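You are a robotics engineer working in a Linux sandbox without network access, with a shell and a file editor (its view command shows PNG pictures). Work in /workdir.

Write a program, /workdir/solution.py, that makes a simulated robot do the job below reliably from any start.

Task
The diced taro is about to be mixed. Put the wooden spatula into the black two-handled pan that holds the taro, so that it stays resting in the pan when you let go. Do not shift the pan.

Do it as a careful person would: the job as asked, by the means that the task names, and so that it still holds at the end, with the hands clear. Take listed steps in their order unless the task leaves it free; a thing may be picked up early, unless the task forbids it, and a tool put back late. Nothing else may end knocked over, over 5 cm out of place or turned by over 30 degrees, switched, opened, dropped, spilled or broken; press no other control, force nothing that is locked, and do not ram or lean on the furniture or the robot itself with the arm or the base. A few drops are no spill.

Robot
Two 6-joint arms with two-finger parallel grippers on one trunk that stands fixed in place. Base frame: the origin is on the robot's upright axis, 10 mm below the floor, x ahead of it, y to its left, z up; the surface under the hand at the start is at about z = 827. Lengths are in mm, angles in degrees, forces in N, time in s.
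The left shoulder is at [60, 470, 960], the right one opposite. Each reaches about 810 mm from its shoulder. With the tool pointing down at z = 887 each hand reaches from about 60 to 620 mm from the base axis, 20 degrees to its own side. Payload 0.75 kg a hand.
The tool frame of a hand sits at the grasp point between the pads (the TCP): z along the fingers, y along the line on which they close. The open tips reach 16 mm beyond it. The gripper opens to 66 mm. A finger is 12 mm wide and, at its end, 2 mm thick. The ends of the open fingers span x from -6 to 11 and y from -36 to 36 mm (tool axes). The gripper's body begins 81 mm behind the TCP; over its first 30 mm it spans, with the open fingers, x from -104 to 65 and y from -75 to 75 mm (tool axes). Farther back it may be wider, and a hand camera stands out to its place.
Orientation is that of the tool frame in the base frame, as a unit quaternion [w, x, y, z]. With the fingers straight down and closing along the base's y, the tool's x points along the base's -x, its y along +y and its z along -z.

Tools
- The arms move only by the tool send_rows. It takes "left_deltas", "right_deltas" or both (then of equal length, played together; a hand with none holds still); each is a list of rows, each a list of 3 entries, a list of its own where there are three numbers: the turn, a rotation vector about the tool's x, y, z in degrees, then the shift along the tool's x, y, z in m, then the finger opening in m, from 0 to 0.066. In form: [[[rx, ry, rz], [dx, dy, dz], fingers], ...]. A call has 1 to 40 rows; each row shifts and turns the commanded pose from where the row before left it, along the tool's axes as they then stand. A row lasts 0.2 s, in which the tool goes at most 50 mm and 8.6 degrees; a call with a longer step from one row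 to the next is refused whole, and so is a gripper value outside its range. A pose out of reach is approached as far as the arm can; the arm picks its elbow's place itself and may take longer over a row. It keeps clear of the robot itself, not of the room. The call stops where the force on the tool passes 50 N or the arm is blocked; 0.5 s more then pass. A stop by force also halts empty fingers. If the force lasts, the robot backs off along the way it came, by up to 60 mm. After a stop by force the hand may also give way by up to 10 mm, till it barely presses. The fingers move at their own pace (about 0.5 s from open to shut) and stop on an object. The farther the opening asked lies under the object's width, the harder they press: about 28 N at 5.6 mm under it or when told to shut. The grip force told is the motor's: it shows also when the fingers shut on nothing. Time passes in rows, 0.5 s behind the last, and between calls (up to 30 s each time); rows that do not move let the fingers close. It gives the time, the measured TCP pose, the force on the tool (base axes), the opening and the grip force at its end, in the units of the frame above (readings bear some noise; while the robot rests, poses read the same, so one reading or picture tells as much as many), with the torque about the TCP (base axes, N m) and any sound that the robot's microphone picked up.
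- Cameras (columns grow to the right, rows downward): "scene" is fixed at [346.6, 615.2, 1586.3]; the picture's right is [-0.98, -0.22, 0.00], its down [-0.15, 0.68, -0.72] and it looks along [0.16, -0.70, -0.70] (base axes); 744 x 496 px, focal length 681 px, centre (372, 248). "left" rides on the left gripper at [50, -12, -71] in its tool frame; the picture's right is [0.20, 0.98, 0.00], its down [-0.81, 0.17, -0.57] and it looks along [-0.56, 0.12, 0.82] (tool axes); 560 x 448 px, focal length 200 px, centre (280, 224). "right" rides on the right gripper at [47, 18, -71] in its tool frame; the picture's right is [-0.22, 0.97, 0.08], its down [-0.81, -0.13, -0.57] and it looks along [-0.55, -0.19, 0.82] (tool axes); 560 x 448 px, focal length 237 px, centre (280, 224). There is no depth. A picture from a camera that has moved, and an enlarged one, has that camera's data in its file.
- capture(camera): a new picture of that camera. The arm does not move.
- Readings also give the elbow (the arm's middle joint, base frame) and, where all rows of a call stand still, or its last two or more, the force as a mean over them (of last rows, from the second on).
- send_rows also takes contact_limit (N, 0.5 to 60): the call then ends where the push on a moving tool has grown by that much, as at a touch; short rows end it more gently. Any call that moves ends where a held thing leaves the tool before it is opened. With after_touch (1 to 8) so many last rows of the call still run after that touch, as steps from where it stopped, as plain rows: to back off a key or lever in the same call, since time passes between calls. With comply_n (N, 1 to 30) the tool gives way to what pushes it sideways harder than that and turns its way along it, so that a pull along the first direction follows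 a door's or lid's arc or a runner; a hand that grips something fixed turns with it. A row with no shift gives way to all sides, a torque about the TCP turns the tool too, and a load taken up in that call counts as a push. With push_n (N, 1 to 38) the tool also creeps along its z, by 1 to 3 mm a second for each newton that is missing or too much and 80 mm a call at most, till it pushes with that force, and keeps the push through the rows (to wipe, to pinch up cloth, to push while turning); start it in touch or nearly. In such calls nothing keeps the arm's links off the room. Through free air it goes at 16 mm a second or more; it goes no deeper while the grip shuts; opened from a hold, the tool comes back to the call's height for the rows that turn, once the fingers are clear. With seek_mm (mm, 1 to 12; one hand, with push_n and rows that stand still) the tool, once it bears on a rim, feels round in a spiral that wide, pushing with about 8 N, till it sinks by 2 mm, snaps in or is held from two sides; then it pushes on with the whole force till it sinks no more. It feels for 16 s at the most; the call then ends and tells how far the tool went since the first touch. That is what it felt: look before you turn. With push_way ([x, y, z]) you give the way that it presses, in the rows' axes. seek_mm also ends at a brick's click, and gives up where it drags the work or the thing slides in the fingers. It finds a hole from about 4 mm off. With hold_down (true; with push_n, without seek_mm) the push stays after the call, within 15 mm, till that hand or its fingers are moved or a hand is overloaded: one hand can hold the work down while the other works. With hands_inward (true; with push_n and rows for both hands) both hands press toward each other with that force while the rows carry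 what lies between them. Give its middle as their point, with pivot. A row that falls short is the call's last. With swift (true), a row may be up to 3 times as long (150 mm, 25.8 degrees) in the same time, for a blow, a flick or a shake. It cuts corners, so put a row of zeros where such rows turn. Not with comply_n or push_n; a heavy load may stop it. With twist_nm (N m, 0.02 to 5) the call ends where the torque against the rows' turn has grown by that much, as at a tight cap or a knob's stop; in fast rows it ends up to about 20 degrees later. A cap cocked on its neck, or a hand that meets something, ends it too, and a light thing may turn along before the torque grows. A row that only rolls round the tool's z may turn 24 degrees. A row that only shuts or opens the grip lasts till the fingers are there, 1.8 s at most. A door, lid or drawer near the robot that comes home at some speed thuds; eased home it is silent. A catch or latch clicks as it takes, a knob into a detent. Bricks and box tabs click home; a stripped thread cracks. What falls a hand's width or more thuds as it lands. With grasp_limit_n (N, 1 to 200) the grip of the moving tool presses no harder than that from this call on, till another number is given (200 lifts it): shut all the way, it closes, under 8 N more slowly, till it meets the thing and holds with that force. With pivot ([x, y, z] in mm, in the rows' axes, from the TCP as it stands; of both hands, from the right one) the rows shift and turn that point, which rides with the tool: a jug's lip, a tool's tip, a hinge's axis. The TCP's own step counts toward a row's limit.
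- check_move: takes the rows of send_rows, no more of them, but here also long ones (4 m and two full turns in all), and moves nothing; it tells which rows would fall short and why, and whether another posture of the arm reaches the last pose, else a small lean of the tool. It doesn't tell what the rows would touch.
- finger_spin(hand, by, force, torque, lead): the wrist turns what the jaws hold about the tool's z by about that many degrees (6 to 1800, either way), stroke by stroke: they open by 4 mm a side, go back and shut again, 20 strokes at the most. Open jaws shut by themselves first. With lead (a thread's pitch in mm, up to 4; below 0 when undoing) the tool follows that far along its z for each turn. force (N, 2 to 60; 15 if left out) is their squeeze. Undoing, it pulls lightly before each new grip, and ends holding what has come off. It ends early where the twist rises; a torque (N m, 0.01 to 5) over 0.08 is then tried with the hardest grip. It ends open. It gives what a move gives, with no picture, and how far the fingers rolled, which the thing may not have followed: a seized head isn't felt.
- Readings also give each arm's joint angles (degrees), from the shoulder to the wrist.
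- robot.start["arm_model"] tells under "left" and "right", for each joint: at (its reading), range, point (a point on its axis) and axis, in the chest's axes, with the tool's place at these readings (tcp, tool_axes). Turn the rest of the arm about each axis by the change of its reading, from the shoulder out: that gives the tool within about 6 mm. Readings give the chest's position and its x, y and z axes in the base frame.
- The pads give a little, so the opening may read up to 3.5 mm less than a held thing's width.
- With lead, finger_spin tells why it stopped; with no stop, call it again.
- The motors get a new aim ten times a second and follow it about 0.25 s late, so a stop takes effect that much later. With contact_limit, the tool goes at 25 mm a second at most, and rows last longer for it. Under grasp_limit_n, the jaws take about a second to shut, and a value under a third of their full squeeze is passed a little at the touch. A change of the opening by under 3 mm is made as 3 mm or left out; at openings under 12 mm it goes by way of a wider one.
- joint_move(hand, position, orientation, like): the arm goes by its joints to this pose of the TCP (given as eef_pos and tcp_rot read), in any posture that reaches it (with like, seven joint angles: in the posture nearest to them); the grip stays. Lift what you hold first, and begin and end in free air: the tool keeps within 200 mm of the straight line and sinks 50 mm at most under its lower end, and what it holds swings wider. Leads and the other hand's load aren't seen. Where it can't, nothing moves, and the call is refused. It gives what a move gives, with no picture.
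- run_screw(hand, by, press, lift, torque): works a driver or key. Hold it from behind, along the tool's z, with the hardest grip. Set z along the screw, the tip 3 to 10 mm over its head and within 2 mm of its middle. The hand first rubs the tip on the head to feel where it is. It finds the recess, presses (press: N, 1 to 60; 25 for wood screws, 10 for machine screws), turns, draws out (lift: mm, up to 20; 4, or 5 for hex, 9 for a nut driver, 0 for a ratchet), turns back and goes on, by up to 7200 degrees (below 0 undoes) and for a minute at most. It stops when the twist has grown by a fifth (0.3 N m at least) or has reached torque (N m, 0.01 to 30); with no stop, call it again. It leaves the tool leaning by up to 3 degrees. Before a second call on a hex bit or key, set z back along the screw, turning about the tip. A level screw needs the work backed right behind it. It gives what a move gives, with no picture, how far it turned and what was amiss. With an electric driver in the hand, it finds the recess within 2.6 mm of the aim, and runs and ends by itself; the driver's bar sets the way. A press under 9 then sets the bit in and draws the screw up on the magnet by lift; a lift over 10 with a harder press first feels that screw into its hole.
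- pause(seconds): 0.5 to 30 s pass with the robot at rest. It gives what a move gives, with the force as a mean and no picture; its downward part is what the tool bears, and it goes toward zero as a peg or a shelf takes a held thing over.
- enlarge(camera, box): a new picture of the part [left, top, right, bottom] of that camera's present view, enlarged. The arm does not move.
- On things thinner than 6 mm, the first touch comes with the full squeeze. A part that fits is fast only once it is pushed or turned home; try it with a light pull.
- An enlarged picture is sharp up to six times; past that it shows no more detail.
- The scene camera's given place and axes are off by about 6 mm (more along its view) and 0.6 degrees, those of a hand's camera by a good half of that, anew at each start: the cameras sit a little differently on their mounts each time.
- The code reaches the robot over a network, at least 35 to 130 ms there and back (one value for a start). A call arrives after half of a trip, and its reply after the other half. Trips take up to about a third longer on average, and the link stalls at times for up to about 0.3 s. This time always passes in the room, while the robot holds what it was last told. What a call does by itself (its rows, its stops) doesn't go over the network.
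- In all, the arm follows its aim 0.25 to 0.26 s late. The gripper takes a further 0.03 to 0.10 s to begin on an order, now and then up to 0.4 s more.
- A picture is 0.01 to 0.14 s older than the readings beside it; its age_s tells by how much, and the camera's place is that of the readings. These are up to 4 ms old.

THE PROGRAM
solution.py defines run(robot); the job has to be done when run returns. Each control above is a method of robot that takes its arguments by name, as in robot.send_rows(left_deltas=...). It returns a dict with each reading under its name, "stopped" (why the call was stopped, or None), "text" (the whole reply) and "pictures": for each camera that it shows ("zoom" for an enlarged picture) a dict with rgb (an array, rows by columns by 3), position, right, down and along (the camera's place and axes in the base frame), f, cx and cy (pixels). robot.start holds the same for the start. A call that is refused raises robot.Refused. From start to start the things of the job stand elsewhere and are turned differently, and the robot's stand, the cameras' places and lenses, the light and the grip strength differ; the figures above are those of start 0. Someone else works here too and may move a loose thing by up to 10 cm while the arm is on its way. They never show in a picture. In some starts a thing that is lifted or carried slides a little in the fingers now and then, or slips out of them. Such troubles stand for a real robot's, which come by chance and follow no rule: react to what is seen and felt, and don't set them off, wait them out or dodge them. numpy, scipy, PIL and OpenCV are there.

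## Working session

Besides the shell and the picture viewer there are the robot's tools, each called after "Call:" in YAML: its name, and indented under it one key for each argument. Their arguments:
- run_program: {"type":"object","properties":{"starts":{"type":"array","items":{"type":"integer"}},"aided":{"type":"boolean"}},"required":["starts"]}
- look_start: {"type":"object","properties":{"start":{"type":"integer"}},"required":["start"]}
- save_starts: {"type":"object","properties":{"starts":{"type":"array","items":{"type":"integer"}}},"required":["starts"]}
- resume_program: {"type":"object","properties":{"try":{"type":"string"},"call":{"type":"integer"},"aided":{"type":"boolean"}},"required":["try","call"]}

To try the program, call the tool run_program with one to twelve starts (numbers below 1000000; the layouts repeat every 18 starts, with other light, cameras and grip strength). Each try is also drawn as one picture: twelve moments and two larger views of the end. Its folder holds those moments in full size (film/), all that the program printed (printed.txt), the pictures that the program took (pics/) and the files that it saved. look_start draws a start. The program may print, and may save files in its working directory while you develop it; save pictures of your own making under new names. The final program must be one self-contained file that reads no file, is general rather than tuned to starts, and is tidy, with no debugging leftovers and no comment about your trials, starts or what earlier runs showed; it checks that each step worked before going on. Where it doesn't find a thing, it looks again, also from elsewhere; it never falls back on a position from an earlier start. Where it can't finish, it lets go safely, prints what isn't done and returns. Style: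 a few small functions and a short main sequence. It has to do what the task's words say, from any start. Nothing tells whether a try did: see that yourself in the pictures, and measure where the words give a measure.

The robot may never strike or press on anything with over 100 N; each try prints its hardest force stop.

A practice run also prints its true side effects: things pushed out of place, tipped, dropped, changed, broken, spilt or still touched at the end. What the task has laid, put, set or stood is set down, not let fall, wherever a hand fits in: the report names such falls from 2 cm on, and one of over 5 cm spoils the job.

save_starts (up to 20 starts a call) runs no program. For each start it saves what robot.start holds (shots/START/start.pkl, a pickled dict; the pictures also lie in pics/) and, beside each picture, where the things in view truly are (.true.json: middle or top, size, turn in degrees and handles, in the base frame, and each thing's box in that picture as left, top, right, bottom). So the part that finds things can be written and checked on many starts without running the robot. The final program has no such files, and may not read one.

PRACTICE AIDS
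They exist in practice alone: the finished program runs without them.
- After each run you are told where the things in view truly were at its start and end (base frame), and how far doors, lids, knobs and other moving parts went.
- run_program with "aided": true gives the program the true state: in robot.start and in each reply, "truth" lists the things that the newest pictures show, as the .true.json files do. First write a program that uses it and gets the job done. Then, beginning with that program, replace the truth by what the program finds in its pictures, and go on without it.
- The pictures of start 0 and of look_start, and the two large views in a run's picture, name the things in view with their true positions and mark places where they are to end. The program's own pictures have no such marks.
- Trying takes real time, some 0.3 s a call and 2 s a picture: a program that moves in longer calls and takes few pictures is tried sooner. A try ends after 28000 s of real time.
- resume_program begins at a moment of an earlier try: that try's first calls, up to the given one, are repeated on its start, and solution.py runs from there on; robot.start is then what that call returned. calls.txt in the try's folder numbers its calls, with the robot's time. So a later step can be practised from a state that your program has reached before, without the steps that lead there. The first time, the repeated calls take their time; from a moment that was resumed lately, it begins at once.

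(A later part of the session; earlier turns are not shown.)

```bash
cd /workdir && cat core.py
```

```text
"""Lay the wooden spatula in the pan: the blade on the taro, the handle on the rim.

Lengths are in mm and angles in degrees. A pose is a position and a matrix of axes.
The spatula's x axis runs from its handle to its blade, the pan's through its two handles.
"""
from collections import namedtuple
from itertools import product

import cv2
import numpy as np
from scipy.optimize import differential_evolution
from scipy.spatial.transform import Rotation

Thing = namedtuple("Thing", "centre axes size score", defaults=[0.0])
Grip = namedtuple("Grip", "arm station lean flip")  # station: 0 at the handle's end, 1 at the blade's
Site = namedtuple("Site", "pan arm yaw skew views")
Plan = namedtuple("Plan", "grip goal height", defaults=[None, None])  # without a goal: straight into the pan

UP = np.array([0.0, 0.0, 1.0])
FINGERS_DOWN = np.diag([-1.0, 1.0, -1.0])
ARM_LENGTH, HAND_LENGTH = 605, 200  # shoulder to wrist, wrist to TCP
MOST_STRAIN = 1.04
PINCH = 11  # a flat thing is held this far beyond the TCP
HAND_HULL = np.array([*product((-104, 0, 65), (-75, 0, 75), (-81, -140)), *product([0], (-40, 40), (16, -30))])

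# The pan's radius is a first guess. Its proportions are in radii, the spatula's in its own length.
PAN_RADIUS = 122
PAN_HANDLE_REACH, PAN_HANDLE_HALF_WIDTH, RIM_OVER_COUNTER, SPATULA_LENGTH = 1.47, 0.4, 0.88, 2.35
STATIONS = [0, .01, .04, .2, .37, .45, .53, .65, .76, .92, .97]
HALF_WIDTH = [.010, .028, .041, .040, .039, .046, .062, .087, .096, .102, .095]
ARCH = [-.014, -.014, -.013, -.001, .013, .016, .015, .007, -.003, -.018, -.023]
HALF_THICKNESS = 0.014
HOLD_STATION, REST_STATION, REST_SLOPE = 0.19, 0.31, 17
SPATULA_SEEN, RIM_SEEN = 0.3, 0.25  # least scores of a believable fit


class Setback(Exception):
    """A step did not work, and the job has to go on from a fresh look."""


# ---------------------------------------------------------------- geometry

def turn(yaw, pitch=0.0, roll=0.0):
    angles = np.stack(np.broadcast_arrays(yaw, pitch, roll), -1)
    return Rotation.from_euler("ZYX", angles, degrees=True).as_matrix()


def tool_axes(yaw, lean=0.0):
    """Fingers down, their tips leaning forward along the heading."""
    return turn(yaw, -lean) @ FINGERS_DOWN


def heading(vector):
    return np.degrees(np.arctan2(vector[1], vector[0]))


def wrap(angle):
    return (angle + 180) % 360 - 180


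def spatula_point(spatula, station, lift=0.0):
    return spatula.centre + spatula.size * spatula.axes @ [station - .5, 0, np.interp(station, STATIONS, ARCH) + lift]


def spatula_ends(spatula):
    return np.array([spatula_point(spatula, station) for station in (0, .5, 1)])


def spatula_outline():
    s = np.r_[0, .01, .025, np.linspace(.05, .95, 22)]
    side = np.c_[s - .5, np.interp(s, STATIONS, HALF_WIDTH), np.interp(s, STATIONS, ARCH)]
    tip = np.linspace([.472, -.07, -.024], [.498, .075, -.025], 6)
    return np.vstack([side * [1, -1, 1], tip, side[::-1]])


def gap_to_pan(pan, points):
    """Least distance from the points to the room that the pan and its handles take up or overhang."""
    x, y, z = ((np.asarray(points) - pan.centre) @ pan.axes).T
    to_handles = np.maximum(abs(x) - PAN_HANDLE_REACH * pan.size, abs(y) - PAN_HANDLE_HALF_WIDTH * pan.size)
    return np.maximum(np.minimum(np.hypot(x, y) - pan.size, to_handles), z - 15).min()


# ---------------------------------------------------------------- seeing

def project(pic, points):
    local = (points - pic["position"]) @ np.c_[pic["right"], pic["down"], pic["along"]]
    return np.float32(pic["f"] * local[..., :2] / np.maximum(local[..., 2:], 1) + [pic["cx"] - .5, pic["cy"] - .5])


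def on_level(pic, pixels, z):
    rays = (pixels - [pic["cx"] - .5, pic["cy"] - .5]) / pic["f"] @ [pic["right"], pic["down"]] + pic["along"]
    return pic["position"] + rays * (z - pic["position"][2]) / np.minimum(rays[..., 2:], -1e-3)


def sample(image, pixels):
    return cv2.remap(np.float32(image), np.float32(pixels), None, cv2.INTER_LINEAR, borderValue=np.nan)


def woodness(pic):
    """About 0 for grey and 1 for the yellow of wood, in the light as in the shade."""
    red, _, blue = cv2.split(cv2.GaussianBlur(np.float32(pic["rgb"]), (0, 0), .7))
    blue *= np.median((red + 10) / (blue + 10))
    return 4 * (red - blue) / cv2.dilate(red + blue + 40, np.ones((9, 9)))


def brightness(pic):
    return cv2.GaussianBlur(np.float32(pic["rgb"]).mean(2), (0, 0), .6) + 20


def fit(pic, outline, match, guess, pivot, shifts, angles, draws):
    """Shift the guess and turn it about the pivot, within these limits, till its outline best matches the picture."""
    def poses(x):
        axes = guess.axes @ turn(*(x[:, 3:] * angles).T)
        lever = (guess.centre - pivot) @ guess.axes + x[:, :3] * shifts
        return pivot + np.einsum("nij,nj->ni", axes, lever), axes

    def cost(x):
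        centres, axes = poses(x.T)
        points = centres[:, None] + guess.size * outline @ axes.transpose(0, 2, 1)
        pixels = project(pic, points)
        outward = (np.roll(pixels, -1, 1) - np.roll(pixels, 1, 1))[..., ::-1] * np.float32([-1, 1])
        step = np.maximum(2, 4.5 * pic["f"] / np.linalg.norm(points - pic["position"], axis=2, keepdims=True))
        outward *= step / (np.hypot(outward[..., :1], outward[..., 1:]) + 1e-6)
        return .02 * (x ** 2).sum(0) - np.nan_to_num(match(lambda image, k: sample(image, pixels + k * outward))).mean(1)

    pool = np.random.default_rng(0).triangular(-1, 0, 1, (draws, 6))
    best = differential_evolution(cost, [(-1, 1)] * 6, init=pool[np.argsort(cost(pool.T))[:100]], maxiter=150, tol=2e-3,
                                  strategy="randtobest1bin", recombination=.9, polish=False, seed=0,
                                  vectorized=True, updating="deferred")
    centres, axes = poses(best.x[None])
    return Thing(centres[0], axes[0], guess.size, -best.fun)


def fit_spatula(pic, guess, pivot, shifts, angles):
    """The spatula's outline is a sharp edge with the colour of wood on its inside only."""
    wood, light = woodness(pic), brightness(pic)

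    def match(across):
        edge = 2 * abs(across(light, -.27) - across(light, .27)) / across(light, -1)
        outside = across(wood, 1)
        return np.tanh(2 * (across(wood, -1) - outside)) * (1 + np.tanh(edge)) / 2 - np.clip(outside - .4, 0, .5)

    return fit(pic, spatula_outline(), match, guess, pivot, shifts, angles, 4000)


def fit_rim(pic, guess, pivot, shifts, angles):
    """The pan's rim is a thin bright line with an even, dark wall on its inside."""
    light = np.log(brightness(pic))

    def match(across):
        wall, inner, line, outer = (across(light, k) for k in (-2, -1, 0, 1))
        step = np.clip(line - np.maximum(wall, inner) - abs(wall - inner), 0, 1)
        return np.sqrt(step * np.clip(line - outer + .15, 0, 1))

    return fit(pic, turn(np.arange(0, 360, 6))[:, :, 0], match, guess, pivot, shifts, angles, 30000)


def best_of(things):
    return max(things, key=lambda thing: thing.score)


def spatula_candidates(pic, z, size, tilt):
    """Fit the spatula, either way round, to every long wood-coloured patch within reach."""
    _, labels, stats, _ = cv2.connectedComponentsWithStats(np.uint8(woodness(pic) > .4))
    for label in 1 + np.flatnonzero(stats[1:, cv2.CC_STAT_AREA] > 100):
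        points = on_level(pic, np.argwhere(labels == label)[:, ::-1], z)
        middle = (points.min(0) + points.max(0)) / 2
        way = np.linalg.eigh(np.cov(points.T))[1][:, -1]
        if .3 * size < np.ptp(points @ way) < 2 * size and np.hypot(*middle[:2]) < 950:
            for yaw in heading(way), heading(-way):
                yield fit_spatula(pic, Thing(middle, turn(yaw), size), middle, (130, 70, 70), (25, tilt, 8))


def pan_candidates(pic, z):
    """Fit the rim at the best few places where a plan view shows a ring, a bare wall and a heap of dice."""
    xs, ys = np.meshgrid(np.arange(200, 1100, 3), np.arange(-700, 700, 3))
    grid = np.dstack([xs, ys, np.full(xs.shape, z)])
    edges = np.minimum(cv2.morphologyEx(np.log(brightness(pic)), cv2.MORPH_GRADIENT, np.ones((3, 3))), .7)
    plan = np.nan_to_num(sample(edges, project(pic, grid)))
    distance = 3 * np.hypot(*np.mgrid[-55:56, -55:56])
    radii = np.arange(.8 * PAN_RADIUS, 1.25 * PAN_RADIUS, 3)
    votes = np.zeros((len(radii), *plan.shape))
    for k, radius in enumerate(radii):
        rim, wall, heap = abs(distance - radius) < 3, abs(distance - .88 * radius) < 5, distance < .4 * radius
        votes[k] = cv2.filter2D(plan, -1, rim / rim.sum() - wall / wall.sum() + .5 * heap / heap.sum())
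    for _ in range(3):
        k, row, column = np.unravel_index(votes.argmax(), votes.shape)
        votes[:, np.linalg.norm(grid - grid[row, column], axis=2) < 50] = 0
        centre = pic["position"] + (grid[row, column] - pic["position"]) * PAN_RADIUS / radii[k]
        yield fit_rim(pic, Thing(centre, np.eye(3), PAN_RADIUS), centre, (40, 40, 40), (0, 2, 2))


def handles_heading(pic, pan):
    """Each of the pan's handles is a pair of bright wires that run from the rim into a dark grip."""
    light = np.log(brightness(pic))

    def around(points):
        mirrored = np.vstack([np.multiply(points, [x, y, 1]) for x, y in product((-1, 1), repeat=2)])
        seen = sample(light, project(pic, pan.centre + pan.size * mirrored @ turn(-np.arange(180))))
        return seen.reshape(180, 4, -1)

    wire, left, right = (around(np.linspace([1.03, .34 + y, -.01], [1.14, .32 + y, .02], 4)) for y in (0, -.05, .05))
    grip = around([[1.22, .31, .04], [1.27, .29, .05], [1.33, .22, .06], [1.35, .12, .06], [1.34, .02, .06]])
    votes = np.clip(wire - np.maximum(left, right), 0, .4) + np.clip(wire - grip.max(2, keepdims=True), -.2, .5)
    return np.nan_to_num(votes).mean((1, 2)).argmax()


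# ---------------------------------------------------------------- the arms

class Arm:
    def __init__(self, robot, name):
        self.robot, self.name, self.reading = robot, name, robot.start
        self.side = 1 if name == "left" else -1
        self.shoulder = np.add(robot.start["chest position"], robot.start["arm_model"][name]["point"][1])
        self.opening, self.taken_at = 66, None

    def pose(self):
        w, x, y, z = self.reading[self.name + "_tcp_rot"]
        return np.array(self.reading[self.name + "_eef_pos"]), Rotation.from_quat([x, y, z, w]).as_matrix()

    def height(self):
        return self.reading[self.name + "_eef_pos"][2]

    def gap(self):
        return self.reading[self.name + "_grip_width"]

    def holds(self):
        return self.opening == 0 and self.gap() > 4

    def look(self):
        return self.robot.capture(camera=self.name)["pictures"][self.name]

    def strain(self, position, axes):
        """How hard a pose is for the joints: up to 1 it leaves them room to spare."""
        wrist = position - HAND_LENGTH * axes[:, 2] - self.shoulder
        stretch = np.linalg.norm(wrist)
        dip = np.degrees(np.arccos(min(1, stretch / ARM_LENGTH)) - np.arcsin(wrist[2] / stretch))
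        hand = turn(heading(wrist), dip).T @ axes @ turn(0, -90)
        _, bend, _ = Rotation.from_matrix(hand).as_euler("XYX", degrees=True)
        spin = wrap(heading(-axes[:, 0]) - heading(position - self.shoulder))
        return max(stretch / (ARM_LENGTH - 25), 250 / stretch, bend / 115, abs(spin) / 155)

    def path(self, start, goal, step=35):
        """Poses along a straight line, turning the way round that the wrist allows."""
        ends = []
        for position, axes in start, goal:
            yaw, pitch, roll = Rotation.from_matrix(axes @ FINGERS_DOWN).as_euler("ZYX", degrees=True)
            outward = heading(position - self.shoulder)
            ends.append(np.r_[position, outward + wrap(yaw - outward), pitch, roll])
        change = ends[1] - ends[0]
        count = 1 + int(max(np.linalg.norm(change[:3]) / step, np.linalg.norm(change[3:]) / 6))
        return [(q[:3], turn(*q[3:]) @ FINGERS_DOWN) for q in np.linspace(*ends, count + 1)]

    def send(self, rows, **limits):
        held = self.holds()
        for first in range(0, len(rows), 40):
            self.reading = self.robot.send_rows(**{self.name + "_deltas": rows[first:first + 40]}, **limits)
            if held and self.opening == 0 and not self.holds():
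                raise Setback("the spatula slipped out of the fingers")
            if self.reading["stopped"]:
                raise Setback(self.reading["stopped"])

    def move(self, position, axes, within=np.inf, step=35):
        """Go to a pose. The soft joints fall short of it, so go on till the reading is near enough."""
        for _ in range(4):
            poses = self.path(self.pose(), (np.asarray(position), axes), step)
            self.send([[Rotation.from_matrix(a.T @ b).as_rotvec(degrees=True).tolist(),
                        ((q - p) @ a / 1000).tolist(), self.opening / 1000]
                       for (p, a), (q, b) in zip(poses, poses[1:])])
            if np.linalg.norm(self.pose()[0] - position) < within:
                break

    def shift(self, by, **pace):
        position, axes = self.pose()
        self.move(position + by, axes, **pace)

    def rise_to(self, z):
        position, axes = self.pose()
        if position[2] < z - 25:
            self.move(np.r_[position[:2], z], axes, within=25)

    def set_fingers(self, opening, force=200):
        self.opening = opening
        self.send([[[0, 0, 0], [0, 0, 0], opening / 1000]] * 2, grasp_limit_n=force)

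    def feel_down(self, lowest):
        """Sink in small steps till the hand no longer follows them; tell whether it met something."""
        heights = [self.height()]
        while heights[-1] > lowest:
            self.shift(-2 * UP)
            heights.append(self.height())
            steps = 3 if heights[0] - heights[-1] > 6 else 15  # at first, friction alone holds the joints
            if len(heights) > steps and heights[-1 - steps] - heights[-1] < 1.6:
                return True
        return False

    def ease_off(self):
        """Stop pressing, or the fingertips would jam on the surface as they move."""
        pressed = self.height()
        for _ in range(10):
            self.shift(2 * UP)
            if self.reading[self.name + "_ft_force"][2] < 0 or self.height() > pressed + .5:
                break

    def let_go(self):
        """Open just enough to clear what is held, and back off along the fingers."""
        self.set_fingers(min(66, max(self.gap(), 22) + 16))
        self.shift(30 * UP - 50 * self.pose()[1][:, 2], step=12)

    def park(self):
        home = self.shoulder + [120, -200 * self.side, 170]
        position, axes = self.pose()
        if np.linalg.norm(position - home) > 50:
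            if position[2] < home[2] - 100:
                inward = (self.shoulder - position) * [.06, .06, 0]
                self.move(np.r_[position[:2], home[2] - 60] + inward, axes)
            self.opening = 66
            self.move(home, tool_axes(-45 * self.side), within=40)


# ---------------------------------------------------------------- finding

def scene_picture(robot):
    return robot.capture(camera="scene")["pictures"]["scene"]


def find(robot, arms, candidates, least_score, name):
    """Look with the scene camera and, if that fails, with the hands from several places."""
    for arm, x, y in [(None, 0, 0), *product(arms, (300, 430), (130, 330))]:
        if arm:
            arm.move([x, y * arm.side, arm.shoulder[2] + 170], tool_axes(0))
        pic = arm.look() if arm else scene_picture(robot)
        if arm:
            arm.park()
        seen = [thing for thing in candidates(pic) if thing.score > least_score]
        if seen:
            return best_of(seen), pic
    raise Setback(f"the {name} is not to be seen")


def find_spatula(robot, arms, pan):
    """Unless it is clearly propped up on something, the spatula lies flat on the counter."""
    z = pan.centre[2] - RIM_OVER_COUNTER * pan.size + 8
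    spatula, pic = find(robot, arms, lambda pic: spatula_candidates(pic, z, SPATULA_LENGTH * pan.size, 10),
                        SPATULA_SEEN, "spatula")
    if spatula.centre[2] > z + 40:
        return spatula
    end, middle, tip = on_level(pic, project(pic, spatula_ends(spatula)), z)
    return spatula._replace(centre=middle, axes=turn(heading(tip - end)))


def laying_heading(arm, pan):
    """Point the blade away from the shoulder as nearly as keeps the fingers off the pan's handles."""
    outward = heading(pan.centre - arm.shoulder)
    free = heading(pan.axes[:, 0]) + np.r_[40:141, -140:-39]
    return wrap(free[np.argmin(abs(wrap(free - outward)))])


def over_rim(pan, yaw, height):
    return pan.centre + turn(yaw) @ [-1.3 * pan.size, 0, height]


def see_rim(arm, pan, skew, shifts, angles):
    """Give the hand's picture, the rim in it, and how far that is from where it was expected."""
    pic, tcp = arm.look(), arm.pose()[0]
    guess = Thing(tcp + skew @ (pan.centre - tcp), skew, pan.size)
    rim = fit_rim(pic, guess, pic["position"], shifts, angles)
    return pic, rim, np.linalg.norm(rim.centre - guess.centre)


def measure_pan(robot, arms):
    """Find the pan, then measure its rim from where the hand will lay the spatula.

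    Gives the pan, the arm on its side, the heading to lay the spatula in, the skew (the turn by
    which that hand's readings are out of level there) and the pictures, each with the rim it shows.
    """
    far, far_pic = find(robot, arms, lambda pic: pan_candidates(pic, arms[0].shoulder[2] - 30), RIM_SEEN, "pan")
    pan = far._replace(axes=turn(handles_heading(far_pic, far)))
    arm = min(arms, key=lambda arm: np.linalg.norm(pan.centre - arm.shoulder))
    yaw, skew, views = laying_heading(arm, pan), np.eye(3), [(far_pic, far)]
    for height, shift, angle in (190, 70, 13), (100, 25, 5):
        arm.move(over_rim(pan, yaw, height), skew @ tool_axes(yaw, 35), within=12)
        (pic, near, _), tcp = see_rim(arm, pan, skew, [shift] * 3, [angle] * 3), arm.pose()[0]
        if near.score < RIM_SEEN:
            raise Setback("the hand does not see the pan's rim")
        skew = Rotation.align_vectors([near.axes[:, 2]], [UP])[0].as_matrix()
        ray = (near.centre - pic["position"]) @ skew / near.size
        baseline = (far.centre - far_pic["position"]) / far.size - ray
        size = (pic["position"] - far_pic["position"]) @ baseline / (baseline @ baseline)
        size = np.clip(size, .88 * PAN_RADIUS, 1.12 * PAN_RADIUS)
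        pan = Thing(tcp + (pic["position"] - tcp) @ skew + size * ray, pan.axes, size)
        views.append((pic, near))
    return Site(pan, arm, yaw, skew, views)


def lies_in_pan(pic, rim):
    """Whether the spatula's middle and its blade's tip are both seen inside the rim."""
    for spatula in spatula_candidates(pic, rim.centre[2], SPATULA_LENGTH * rim.size, 30):
        _, middle, tip = on_level(pic, project(pic, spatula_ends(spatula)), rim.centre[2]) - rim.centre
        if spatula.score > SPATULA_SEEN and max(np.linalg.norm(middle), np.linalg.norm(tip)) < .95 * rim.size:
            return True
    return False


# ---------------------------------------------------------------- planning

def grip_pose(spatula, grip, back=0):
    axes = tool_axes(heading(spatula.axes[:, 0]) + grip.flip, grip.lean)
    return spatula_point(spatula, grip.station) - (PINCH + back) * axes[:, 2], axes


def grip_strain(spatula, grip, pan):
    """Up to 1 where the arm reaches this grip and the hand stays clear of the pan."""
    poses = [grip_pose(spatula, grip, back) for back in (0, 100)]
    gap = min(gap_to_pan(pan, position + HAND_HULL @ axes.T) for position, axes in poses)
    return max(1 + (30 - gap) / 600, *(grip.arm.strain(*pose) for pose in poses))


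def resting_spatula(site, station):
    """The spatula as it is to lie, with this station of its handle on the rim."""
    spatula = Thing(np.zeros(3), turn(site.yaw, REST_SLOPE), SPATULA_LENGTH * site.pan.size)
    rim = site.pan.centre - site.pan.size * turn(site.yaw)[:, 0]
    return spatula._replace(centre=rim - spatula_point(spatula, station, -HALF_THICKNESS))


def laying_grip(site):
    """The grip near the handle's end, slanted toward the blade as far as the reach to the pan calls for."""
    position = spatula_point(resting_spatula(site, REST_STATION), HOLD_STATION)
    strains = {lean: site.arm.strain(position, tool_axes(site.yaw, lean - REST_SLOPE)) for lean in range(25, 46, 3)}
    return Grip(site.arm, HOLD_STATION, min(strains, key=lambda lean: max(.97, strains[lean])), 0)


def is_handy(spatula, grip, pan, strain=1.0):
    return grip_strain(spatula, grip, pan) < strain and gap_to_pan(pan, spatula_ends(spatula)) > 30


def swing(grip, spatula, goal, pan):
    """The height at which to turn the spatula over its goal, clear of the pan, and the strain of doing so."""
    (position, axes), end = grip_pose(spatula, grip), grip_pose(goal, grip)
    ends = (spatula_ends(spatula) - position) @ axes
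    poses = grip.arm.path((end[0], axes), end)[::3]
    height = 85 if min(gap_to_pan(pan, p + ends @ a.T) for p, a in poses) > 45 else 180
    return height, max(grip.arm.strain(p + height * UP, a) for p, a in poses)


def staging_places(site, size):
    """Ways to lay the spatula along the strip of counter in front of the hob."""
    pan, side = site.pan, site.arm.side
    for ahead, aside, yaw in [*product([2.45], np.linspace(.6, 2.1, 6), [-65]),
                              *product([2.7], np.linspace(.6, 2.4, 7), [-77]), (2.6, 2.1, 70), (2.6, 2.1, -110)]:
        centre = pan.centre - pan.size * np.array([ahead, aside * side, RIM_OVER_COUNTER]) + 8 * UP
        yield Thing(centre, turn(yaw * side), size)


def choose_plan(spatula, site, arms):
    """Lay the spatula in at once if it lies right for that; else move it to where it does, or at least into the open."""
    pan, last_grip, plans = site.pan, laying_grip(site), []
    if is_handy(spatula, last_grip, pan):
        return Plan(last_grip)
    grips = [Grip(*choice) for choice in product(arms, (.1, .2, .38, .45), (0, 15, 30, 45), (0, 180))]
    strains = {grip: grip_strain(spatula, grip, pan) for grip in grips}
    for goal in staging_places(site, spatula.size):
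        detour = not is_handy(goal, last_grip, pan, .97)
        if detour and np.linalg.norm(goal.centre - spatula.centre) < 60:
            continue
        for grip in (grip for grip in grips if strains[grip] < MOST_STRAIN):
            height, strain = swing(grip, spatula, goal, pan)
            strain = max(.95, strain, strains[grip], grip_strain(goal, grip, pan))
            effort = grip.lean / 300 + abs(grip.station - .38) + (height + abs(goal.centre[1]) - 3 * goal.centre[0]) / 2000
            plans.append((10 * strain + .5 * detour + effort, Plan(grip, goal, height)))
    if not plans:
        raise Setback("neither hand can get at the spatula")
    return min(plans, key=lambda plan: plan[0])[1]


# ---------------------------------------------------------------- handling

def approach(spatula, grip, pan):
    """Bring the open fingers just over the handle, looking again at every stage in case it has been moved."""
    arm, stages, stage = grip.arm, (120, 60, 35), 0
    position, axes = grip_pose(spatula, grip, stages[0])
    arm.move(position + 60 * UP + (arm.shoulder - position) * [.08, .08, 0], axes)
    for _ in range(9):
        arm.move(*grip_pose(spatula, grip, stages[stage]), within=8)
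        pic, aim = arm.look(), spatula_point(spatula, grip.station)
        spatula = best_of([fit_spatula(pic, spatula, pic["position"], (50, 50, 40), (14, 14, 10)),
                           *spatula_candidates(pic, aim[2], spatula.size, 30)])
        if spatula.score < SPATULA_SEEN:
            raise Setback("the hand does not see the spatula")
        stage = stage + 1 if np.linalg.norm(spatula_point(spatula, grip.station) - aim) < stages[stage] / 2 else 0
        if stage == len(stages) or grip_strain(spatula, grip, pan) >= MOST_STRAIN:
            return spatula
    raise Setback("the hand does not settle over the spatula")


def reach_for(spatula, site, arms):
    """Choose a plan and get the hand ready for it; choose anew if a closer look shows that it will not do."""
    for _ in range(3):
        plan = choose_plan(spatula, site, arms)
        spatula = approach(spatula, plan.grip, site.pan)
        if grip_strain(spatula, plan.grip, site.pan) < MOST_STRAIN:
            return spatula, plan
        plan.grip.arm.park()
    raise Setback("the spatula is not where a hand can take it")


def see_held(grip, size):
    """Measure how the spatula has slid or tilted in the fingers, and give it in the tool's frame."""
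    pic, (position, axes) = grip.arm.look(), grip.arm.pose()
    meant_position, meant_axes = grip_pose(Thing(np.zeros(3), np.eye(3), size), grip)
    guess = Thing(position - axes @ meant_axes.T @ meant_position, axes @ meant_axes.T, size)
    seen = fit_spatula(pic, guess, position + PINCH * axes[:, 2], (45, 7, 6), (2.5, 35, 4))
    if seen.score < .7 * SPATULA_SEEN:  # the fingers hide a part of it
        raise Setback("the spatula does not sit in the fingers as it should")
    return Thing((seen.centre - position) @ axes, axes.T @ seen.axes, size)


def pick_up(spatula, grip):
    """Pinch the handle with the fingertips just touching the counter, gently at first, and lift it a little."""
    arm, (position, axes) = grip.arm, grip_pose(spatula, grip)
    arm.opening = 52
    arm.move(position + 22 * UP, axes, within=4, step=12)
    arm.feel_down(position[2] - 16)
    arm.taken_at = arm.pose()
    for _ in range(4):
        arm.ease_off()
        arm.set_fingers(0, force=7)
        if arm.gap() < 30:
            break
    if not 14 < arm.gap() < 34:
        arm.let_go()
        raise Setback("the fingers missed the handle")
    arm.set_fingers(0)
    arm.shift(45 * UP, step=10)


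def set_down(arm, position, axes, height):
    """Carry the spatula at this height to a pose on the counter, and let go once it bears."""
    arm.rise_to(position[2] + height)
    arm.move(position + height * UP, arm.pose()[1], within=20)
    arm.move(position + height * UP, axes)
    arm.move(position + 30 * UP, axes, within=8, step=15)
    if not arm.feel_down(position[2] - 40):
        raise Setback("there is no counter under the spatula")
    arm.ease_off()
    arm.let_go()


def pose_to_lay(held, site):
    """The tool's pose that puts the held spatula to rest, with the fingers outside the rim."""
    pinched_at = .5 + (PINCH * UP - held.centre) @ held.axes[:, 0] / held.size
    if pinched_at > REST_STATION:
        raise Setback("the spatula is held too short to reach into the pan")
    rest = resting_spatula(site, max(REST_STATION, pinched_at + .11))
    axes = rest.axes @ held.axes.T
    return rest.centre - axes @ held.centre, site.skew @ axes


def lay_in_pan(grip, size, site):
    """Carry the spatula level over the rim, dip its blade, lower it till it bears, and let go."""
    arm, above = grip.arm, over_rim(site.pan, site.yaw, 100)
    arm.rise_to(above[2])
    arm.move(above, site.skew @ turn(site.yaw) @ see_held(grip, size).axes.T, within=15)
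    if see_rim(arm, site.pan, site.skew, (110, 110, 8), (0, 2, 2))[2] > 20:
        raise Setback("the pan is no longer where it was")
    for height in 65, 45, 28:
        position, axes = pose_to_lay(see_held(grip, size), site)
        arm.move(position + height * UP, axes, within=height / 5, step=12)
    if np.linalg.norm(arm.pose()[0] - position - height * UP) > 20:
        raise Setback("the hand does not get to the pan")
    arm.feel_down(position[2] - 8)
    arm.let_go()


def clear_hands(arms):
    """Put back whatever a hand still holds, and draw both hands out of the way."""
    for arm in arms:
        if arm.holds():
            set_down(arm, *arm.taken_at, 200)
        arm.park()


def next_step(robot, arms):
    """Tell whether the spatula rests in the pan. If not, lay it in, or move it to where that can be done from."""
    clear_hands(arms)
    site = measure_pan(robot, arms)
    clear_hands(arms)
    if any(lies_in_pan(*view) for view in site.views):
        return True
    spatula, plan = reach_for(find_spatula(robot, arms, site.pan), site, arms)
    pick_up(spatula, plan.grip)
    if plan.goal:
        set_down(plan.grip.arm, *grip_pose(plan.goal, plan.grip), plan.height)
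    else:
        lay_in_pan(plan.grip, spatula.size, site)
    return False


def run(robot):
    arms = [Arm(robot, "left"), Arm(robot, "right")]
    for _ in range(10):
        try:
            if next_step(robot, arms):
                print("The spatula rests in the pan.")
                return
        except (Setback, robot.Refused) as setback:
            print("Setback:", setback)
    try:
        clear_hands(arms)
    except (Setback, robot.Refused) as setback:
        print("The hands are not clear:", setback)
    print("Not done: the spatula was not seen resting in the pan.")
```

```bash
cd /workdir && cat my/mk.sh my/debug_tail.py my/ed.py; ls runs my
```

```text
#!/bin/bash
cd /workdir; cat core.py my/debug_tail.py > solution.py; python3 -c "import solution"


# ======== development wrapper ========
import pickle as _pk, time as _time
np.set_printoptions(precision=1, suppress=True, linewidth=220)
_D = dict(truth={}, fits=[], lines=[], clock=0, depth=0)
def _log(*a): _D['lines'].append('%6.1f ' % _D['clock'] + ' '.join(str(x) for x in a))
def _tr():
    s, p = _D['truth'].get('wooden spatula'), _D['truth'].get('black kadai pan')
    return ('S%s y%s t%s f%s ' % (np.array(s['centre'], int), s['yaw'], s['tilt'], s['foot_top_z'][0]) if s else '') + ('P%s y%s t%s' % (np.array(p['centre'], int), p['yaw'], p['tilt']) if p else '')
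class _Proxy:
    def __init__(s, r):
        s.r = r; s.start = r.start; s.Refused = r.Refused; s.note(r.start)
    def note(s, r):
        for t in r.get('truth') or []: _D['truth'][t['name']] = t
        _D['clock'] = r.get('clock', _D['clock'])
    def __getattr__(s, n):
        def call(**kw):
            r = getattr(s.r, n)(**kw); s.note(r)
            if n == 'send_rows':
                h = 'left' if 'left_deltas' in kw else 'right'
                _log('   .', h[0], len(kw[h + '_deltas']), np.array(r[h + '_eef_pos']), 'F', np.array(r[h + '_ft_force']), 'w', r[h + '_grip_width'], 'j', np.array(r[h + '_joint angles'], int)[[1, 3, 4, 5, 6]], _tr(), r['stopped'] or '', r['text'].split('chest axes')[-1].partition('\n')[2][:200].replace('\n', '|') if not r['stopped'] else '')
            return r
        return call
def _f(x):
    if isinstance(x, Thing): return '<%s ypr%s L%.0f s%.2f>' % (x.centre, Rotation.from_matrix(x.axes).as_euler('ZYX', degrees=True), x.size, x.score)
    if isinstance(x, Arm): return x.name
    if isinstance(x, tuple): return '(' + ', '.join(_f(y) for y in x) + ')'
    if isinstance(x, np.ndarray) and x.shape == (3, 3): return 'rv%s' % Rotation.from_matrix(x).as_rotvec(degrees=True)
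    if isinstance(x, float): return '%.2f' % x
    if isinstance(x, (dict, list)): return 'pic'
    return str(x)
def _wrapfn(name):
    fn = globals()[name]
    def g(*a, **k):
        t = _time.process_time(); old = _D.get('in'); 
        if not name.startswith('fit_'): _D['in'] = name
        try: r = fn(*a, **k)
        except Exception as e:
            _log(name, 'RAISED', e); raise
        finally: _D['in'] = old
        if name.startswith('fit_'):
            _D['fits'].append((name, old, a[0], tuple(a[1]), a[2:], tuple(r), dict(_D['truth']), _D['clock']))
            _log('  ', name, _f(r))
        else: _log(name, '->', _f(r), '|', _tr(), 'cpu%.1f' % (_time.process_time() - t))
        return r
    globals()[name] = g
for _n in 'fit_spatula fit_rim find_spatula measure_pan choose_plan approach see_held pick_up relay lay_in_pan lies_in_pan set_down pan_drift'.split():
    if _n in globals(): _wrapfn(_n)
_run = run
def run(robot):
    try: _run(_Proxy(robot))
    finally:
        open('log.txt', 'w').write('\n'.join(_D['lines']) + '\n')
        _pk.dump(_D['fits'], open('fits.pkl', 'wb'))
import re
def replace_def(name,new,path='/workdir/core.py'):
    s=open(path).read()
    m=re.search(r'^( *)def %s\(.*?(?=^\1\S|^\S|\Z)'%name,s,re.S|re.M)
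    body=m.group(0); tail=body[len(body.rstrip('\n')):]
    s=s[:m.start()]+(new.strip('\n')+tail if new else '')+s[m.end():]
    open(path,'w').write(s)
def sub(a,b,path='/workdir/core.py'):
    s=open(path).read(); assert s.count(a)==1,(s.count(a),a); open(path,'w').write(s.replace(a,b))
my:
a.png
common.py
core_v1.py
debug_tail.py
e1.py
e2.py
e3.py
e4.py
e5.py
e6.py
ed.py
exp1.py
hands.png
lay.py
mk.sh
ov.py
pans.pkl
res.pkl
see.py
sheet0.png
sheet1.png
sheet2.png
t1.py
t10.py
t11.py
t2.py
t3.py
t4.py
t5.py
t6.py
t7.py
t8.py
t9.py
tile.py

runs:
002_start11
006_start11
007_start11
008_start0
008_start23
009_start0
009_start23
009_start3
010_start1
010_start2
010_start3
010_start4
010_start6
010_start7
010_start8
010_start9
011_start10
011_start11
011_start12
011_start13
011_start14
011_start15
011_start16
011_start17
011_start18
011_start5
```

```bash
cd /workdir && cp core.py my/core_v2.py && my/mk.sh && echo ok
```

```text
ok
```

Call:
run_program:
  starts: [13,15,24,25,29,31,33,49]
  aided: true

```text
start 13: the program ran to its end; ended at 264 s after 247 calls; force stops 0; side effects: none; picture: runs/012_start13/film.png
truly, at the start (base frame, mm): wooden spatula middle [481.0, 30.0, 836.0], turned 94.0 degrees; black kadai pan middle [735.0, 161.0, 903.0], turned -96.0 degrees; front right burner knob middle [614.0, 266.0, 843.0], turned to 0.0 degrees (shut 0.0, open 180.0)
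truly, at the end (base frame, mm): wooden spatula middle [696.0, 219.0, 923.0], turned -54.0 degrees; black kadai pan middle [735.0, 161.0, 903.0], turned -96.0 degrees
truly, parts that move: front right burner knob turns from 0 (shut) to 180 (open) degrees: 0 at the start, 0 to 0 on the way, 0 at the end; back right burner knob turns from 0 (shut) to 180 (open) degrees: 0 at the start, 0 to 0 on the way, 0 at the end; middle burner knob turns from 0 (shut) to 180 (open) degrees: 0 at the start, 0 to 0 on the way, 0 at the end; back left burner knob turns from 0 (shut) to 180 (open) degrees: 0 at the start, 0 to 0 on the way, 0 at the end; top drawer slides from 0 (shut) to 446 (open) mm: 0 at the start, 0 to 0 on the way, 0 at the end; second drawer slides from 0 (shut) to 446 (open) mm: 0 at the start, 0 to 0 on the way, 0 at the end; kitchen scale tare button slides from 0 (shut) to 2 (open) mm: -0 at the start, -0 to -0 on the way, -0 at the end; front left burner knob turns from 0 (shut) to 180 (open) degrees: 0 at the start, 0 to 0 on the way, 0 at the end
The spatula rests in the pan.

start 15: the program ran to its end; ended at 95 s after 94 calls; force stops 0; side effects: none; picture: runs/012_start15/film.png
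truly, at the start (base frame, mm): wooden spatula middle [374.0, -3.0, 822.0], turned -102.0 degrees; black kadai pan middle [705.0, 184.0, 890.0], turned -88.0 degrees; front right burner knob middle [571.0, 272.0, 829.0], turned to 0.0 degrees (shut 0.0, open 180.0); back right burner knob middle [568.0, 352.0, 829.0], turned to 0.0 degrees (shut 0.0, open 180.0); steel cup of turmeric middle [602.0, -129.0, 831.0], turned -74.0 degrees
truly, at the end (base frame, mm): wooden spatula middle [659.0, 233.0, 909.0], turned -46.0 degrees; black kadai pan middle [705.0, 184.0, 890.0], turned -88.0 degrees
truly, parts that move: front right burner knob turns from 0 (shut) to 180 (open) degrees: 0 at the start, 0 to 0 on the way, 0 at the end; back right burner knob turns from 0 (shut) to 180 (open) degrees: 0 at the start, 0 to 0 on the way, 0 at the end; middle burner knob turns from 0 (shut) to 180 (open) degrees: 0 at the start, 0 to 0 on the way, 0 at the end; back left burner knob turns from 0 (shut) to 180 (open) degrees: 0 at the start, 0 to 0 on the way, 0 at the end; front left burner knob turns from 0 (shut) to 180 (open) degrees: 0 at the start, 0 to 0 on the way, 0 at the end; top drawer slides from 0 (shut) to 448 (open) mm: 0 at the start, 0 to 0 on the way, 0 at the end; second drawer slides from 0 (shut) to 448 (open) mm: 0 at the start, 0 to 0 on the way, 0 at the end; third drawer slides from 0 (shut) to 448 (open) mm: 0 at the start, 0 to 0 on the way, 0 at the end
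The spatula rests in the pan.

start 24: the program ran to its end; ended at 259 s after 249 calls; force stops 0; side effects: none; picture: runs/012_start24/film.png
truly, at the start (base frame, mm): wooden spatula middle [384.0, 79.0, 813.0], turned -120.0 degrees; black kadai pan middle [711.0, 177.0, 879.0], turned -96.0 degrees; front right burner knob middle [592.0, 280.0, 820.0], turned to 0.0 degrees (shut 0.0, open 180.0); back right burner knob middle [601.0, 358.0, 820.0], turned to 0.0 degrees (shut 0.0, open 180.0); steel cup of turmeric middle [573.0, -146.0, 822.0], turned -88.0 degrees; middle burner knob middle [609.0, 436.0, 820.0], turned to 0.0 degrees (shut 0.0, open 180.0)
truly, at the end (base frame, mm): wooden spatula middle [674.0, 224.0, 897.0], turned -50.0 degrees; black kadai pan middle [711.0, 177.0, 879.0], turned -96.0 degrees
truly, parts that move: front right burner knob turns from 0 (shut) to 180 (open) degrees: 0 at the start, 0 to 0 on the way, 0 at the end; back right burner knob turns from 0 (shut) to 180 (open) degrees: 0 at the start, 0 to 0 on the way, 0 at the end; middle burner knob turns from 0 (shut) to 180 (open) degrees: 0 at the start, 0 to 0 on the way, 0 at the end; back left burner knob turns from 0 (shut) to 180 (open) degrees: 0 at the start, 0 to 0 on the way, 0 at the end; front left burner knob turns from 0 (shut) to 180 (open) degrees: 0 at the start, 0 to 0 on the way, 0 at the end; top drawer slides from 0 (shut) to 439 (open) mm: 0 at the start, 0 to 0 on the way, 0 at the end; second drawer slides from 0 (shut) to 439 (open) mm: 0 at the start, 0 to 0 on the way, 0 at the end; third drawer slides from 0 (shut) to 439 (open) mm: 0 at the start, 0 to 0 on the way, 0 at the end
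Setback: the spatula slipped out of the fingers
Setback: the spatula slipped out of the fingers
The spatula rests in the pan.

start 25: the program ran to its end; ended at 244 s after 222 calls; force stops 0; side effects: none; picture: runs/012_start25/film.png
truly, at the start (base frame, mm): wooden spatula middle [342.0, 89.0, 838.0], turned 91.0 degrees; black kadai pan middle [724.0, 160.0, 907.0], turned -91.0 degrees; front right burner knob middle [592.0, 256.0, 845.0], turned to 0.0 degrees (shut 0.0, open 180.0); steel spoon rest middle [601.0, -398.0, 839.0], turned 5.0 degrees
truly, at the end (base frame, mm): wooden spatula middle [680.0, 218.0, 927.0], turned -49.0 degrees; black kadai pan middle [724.0, 160.0, 907.0], turned -91.0 degrees
truly, parts that move: front right burner knob turns from 0 (shut) to 180 (open) degrees: 0 at the start, 0 to 0 on the way, 0 at the end; back right burner knob turns from 0 (shut) to 180 (open) degrees: 0 at the start, 0 to 0 on the way, 0 at the end; middle burner knob turns from 0 (shut) to 180 (open) degrees: 0 at the start, 0 to 0 on the way, 0 at the end; second drawer slides from 0 (shut) to 456 (open) mm: 0 at the start, 0 to 0 on the way, 0 at the end; top drawer slides from 0 (shut) to 456 (open) mm: 0 at the start, 0 to 0 on the way, 0 at the end; back left burner knob turns from 0 (shut) to 180 (open) degrees: 0 at the start, 0 to 0 on the way, 0 at the end; front left burner knob turns from 0 (shut) to 180 (open) degrees: 0 at the start, 0 to 0 on the way, 0 at the end
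Setback: the spatula slipped out of the fingers
The spatula rests in the pan.

start 29: the program ran to its end; ended at 104 s after 95 calls; force stops 0; side effects: none; picture: runs/012_start29/film.png
truly, at the start (base frame, mm): wooden spatula middle [412.0, -27.0, 814.0], turned -69.0 degrees; black kadai pan middle [737.0, 188.0, 881.0], turned -97.0 degrees; front right burner knob middle [618.0, 293.0, 821.0], turned to 0.0 degrees (shut 0.0, open 180.0); steel cup of turmeric middle [598.0, -157.0, 823.0], turned -104.0 degrees
truly, at the end (base frame, mm): wooden spatula middle [702.0, 234.0, 898.0], turned -52.0 degrees; black kadai pan middle [737.0, 188.0, 881.0], turned -97.0 degrees
truly, parts that move: front right burner knob turns from 0 (shut) to 180 (open) degrees: 0 at the start, 0 to 0 on the way, 0 at the end; back right burner knob turns from 0 (shut) to 180 (open) degrees: 0 at the start, 0 to 0 on the way, 0 at the end; middle burner knob turns from 0 (shut) to 180 (open) degrees: 0 at the start, 0 to 0 on the way, 0 at the end; back left burner knob turns from 0 (shut) to 180 (open) degrees: 0 at the start, 0 to 0 on the way, 0 at the end; top drawer slides from 0 (shut) to 441 (open) mm: 0 at the start, 0 to 0 on the way, 0 at the end; second drawer slides from 0 (shut) to 441 (open) mm: 0 at the start, 0 to 0 on the way, 0 at the end; third drawer slides from 0 (shut) to 441 (open) mm: 0 at the start, 0 to 0 on the way, 0 at the end
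The spatula rests in the pan.

start 31: the program ran to its end; ended at 455 s after 330 calls; force stops 0; side effects: none; picture: runs/012_start31/film.png
truly, at the start (base frame, mm): wooden spatula middle [481.0, 30.0, 836.0], turned 94.0 degrees; black kadai pan middle [735.0, 161.0, 903.0], turned -96.0 degrees; front right burner knob middle [614.0, 266.0, 843.0], turned to 0.0 degrees (shut 0.0, open 180.0)
truly, at the end (base frame, mm): wooden spatula middle [393.0, -122.0, 835.0], turned -79.0 degrees; black kadai pan middle [735.0, 161.0, 903.0], turned -96.0 degrees
truly, parts that move: front right burner knob turns from 0 (shut) to 180 (open) degrees: 0 at the start, 0 to 0 on the way, 0 at the end; back right burner knob turns from 0 (shut) to 180 (open) degrees: 0 at the start, 0 to 0 on the way, 0 at the end; middle burner knob turns from 0 (shut) to 180 (open) degrees: 0 at the start, 0 to 0 on the way, 0 at the end; back left burner knob turns from 0 (shut) to 180 (open) degrees: 0 at the start, 0 to 0 on the way, 0 at the end; front left burner knob turns from 0 (shut) to 180 (open) degrees: 0 at the start, 0 to 0 on the way, 0 at the end; top drawer slides from 0 (shut) to 446 (open) mm: 0 at the start, 0 to 0 on the way, 0 at the end; second drawer slides from 0 (shut) to 446 (open) mm: 0 at the start, 0 to 0 on the way, 0 at the end
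Setback: the spatula slipped out of the fingers
Setback: the hand does not see the spatula
Setback: the hand does not see the spatula
Setback: the spatula is not where a hand can take it
Setback: the hand does not see the spatula
Setback: the hand does not see the spatula
Setback: the spatula slipped out of the fingers
Setback: the hand does not see the spatula
Setback: the hand does not see the spatula
Not done: the spatula was not seen resting in the pan.

start 33: the program ran to its end; ended at 217 s after 154 calls; force stops 0; side effects: none; picture: runs/012_start33/film.png
truly, at the start (base frame, mm): wooden spatula middle [374.0, -3.0, 822.0], turned -102.0 degrees; black kadai pan middle [705.0, 184.0, 890.0], turned -88.0 degrees; front right burner knob middle [571.0, 272.0, 829.0], turned to 0.0 degrees (shut 0.0, open 180.0); back right burner knob middle [568.0, 352.0, 829.0], turned to 0.0 degrees (shut 0.0, open 180.0); steel cup of turmeric middle [602.0, -129.0, 831.0], turned -74.0 degrees
truly, at the end (base frame, mm): wooden spatula middle [381.0, -90.0, 822.0], turned -102.0 degrees; black kadai pan middle [705.0, 184.0, 890.0], turned -88.0 degrees
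truly, parts that move: front right burner knob turns from 0 (shut) to 180 (open) degrees: 0 at the start, 0 to 0 on the way, 0 at the end; back right burner knob turns from 0 (shut) to 180 (open) degrees: 0 at the start, 0 to 0 on the way, 0 at the end; middle burner knob turns from 0 (shut) to 180 (open) degrees: 0 at the start, 0 to 0 on the way, 0 at the end; back left burner knob turns from 0 (shut) to 180 (open) degrees: 0 at the start, 0 to 0 on the way, 0 at the end; front left burner knob turns from 0 (shut) to 180 (open) degrees: 0 at the start, 0 to 0 on the way, 0 at the end; top drawer slides from 0 (shut) to 448 (open) mm: 0 at the start, 0 to 0 on the way, 0 at the end; second drawer slides from 0 (shut) to 448 (open) mm: 0 at the start, 0 to 0 on the way, 0 at the end
Setback: the hand does not see the spatula
Setback: the hand does not see the spatula
Setback: the hand does not see the spatula
Setback: the hand does not see the spatula
Setback: the hand does not see the spatula
Setback: the hand does not see the spatula
Setback: the hand does not see the spatula
Setback: the hand does not see the spatula
Setback: the hand does not see the spatula
Setback: the hand does not see the spatula
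Not done: the spatula was not seen resting in the pan.

start 49: the program ran to its end; ended at 264 s after 254 calls; force stops 0; side effects: none; picture: runs/012_start49/film.png
truly, at the start (base frame, mm): wooden spatula middle [481.0, 30.0, 836.0], turned 94.0 degrees; black kadai pan middle [735.0, 161.0, 903.0], turned -96.0 degrees; front right burner knob middle [614.0, 266.0, 843.0], turned to 0.0 degrees (shut 0.0, open 180.0)
truly, at the end (base frame, mm): wooden spatula middle [694.0, 217.0, 923.0], turned -54.0 degrees; black kadai pan middle [735.0, 161.0, 903.0], turned -96.0 degrees
truly, parts that move: front right burner knob turns from 0 (shut) to 180 (open) degrees: 0 at the start, 0 to 0 on the way, 0 at the end; back right burner knob turns from 0 (shut) to 180 (open) degrees: 0 at the start, 0 to 0 on the way, 0 at the end; middle burner knob turns from 0 (shut) to 180 (open) degrees: 0 at the start, 0 to 0 on the way, 0 at the end; back left burner knob turns from 0 (shut) to 180 (open) degrees: 0 at the start, 0 to 0 on the way, 0 at the end; front left burner knob turns from 0 (shut) to 180 (open) degrees: 0 at the start, 0 to 0 on the way, 0 at the end; top drawer slides from 0 (shut) to 446 (open) mm: 0 at the start, 0 to 0 on the way, 0 at the end; second drawer slides from 0 (shut) to 446 (open) mm: 0 at the start, 0 to 0 on the way, 0 at the end
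The spatula rests in the pan.
```

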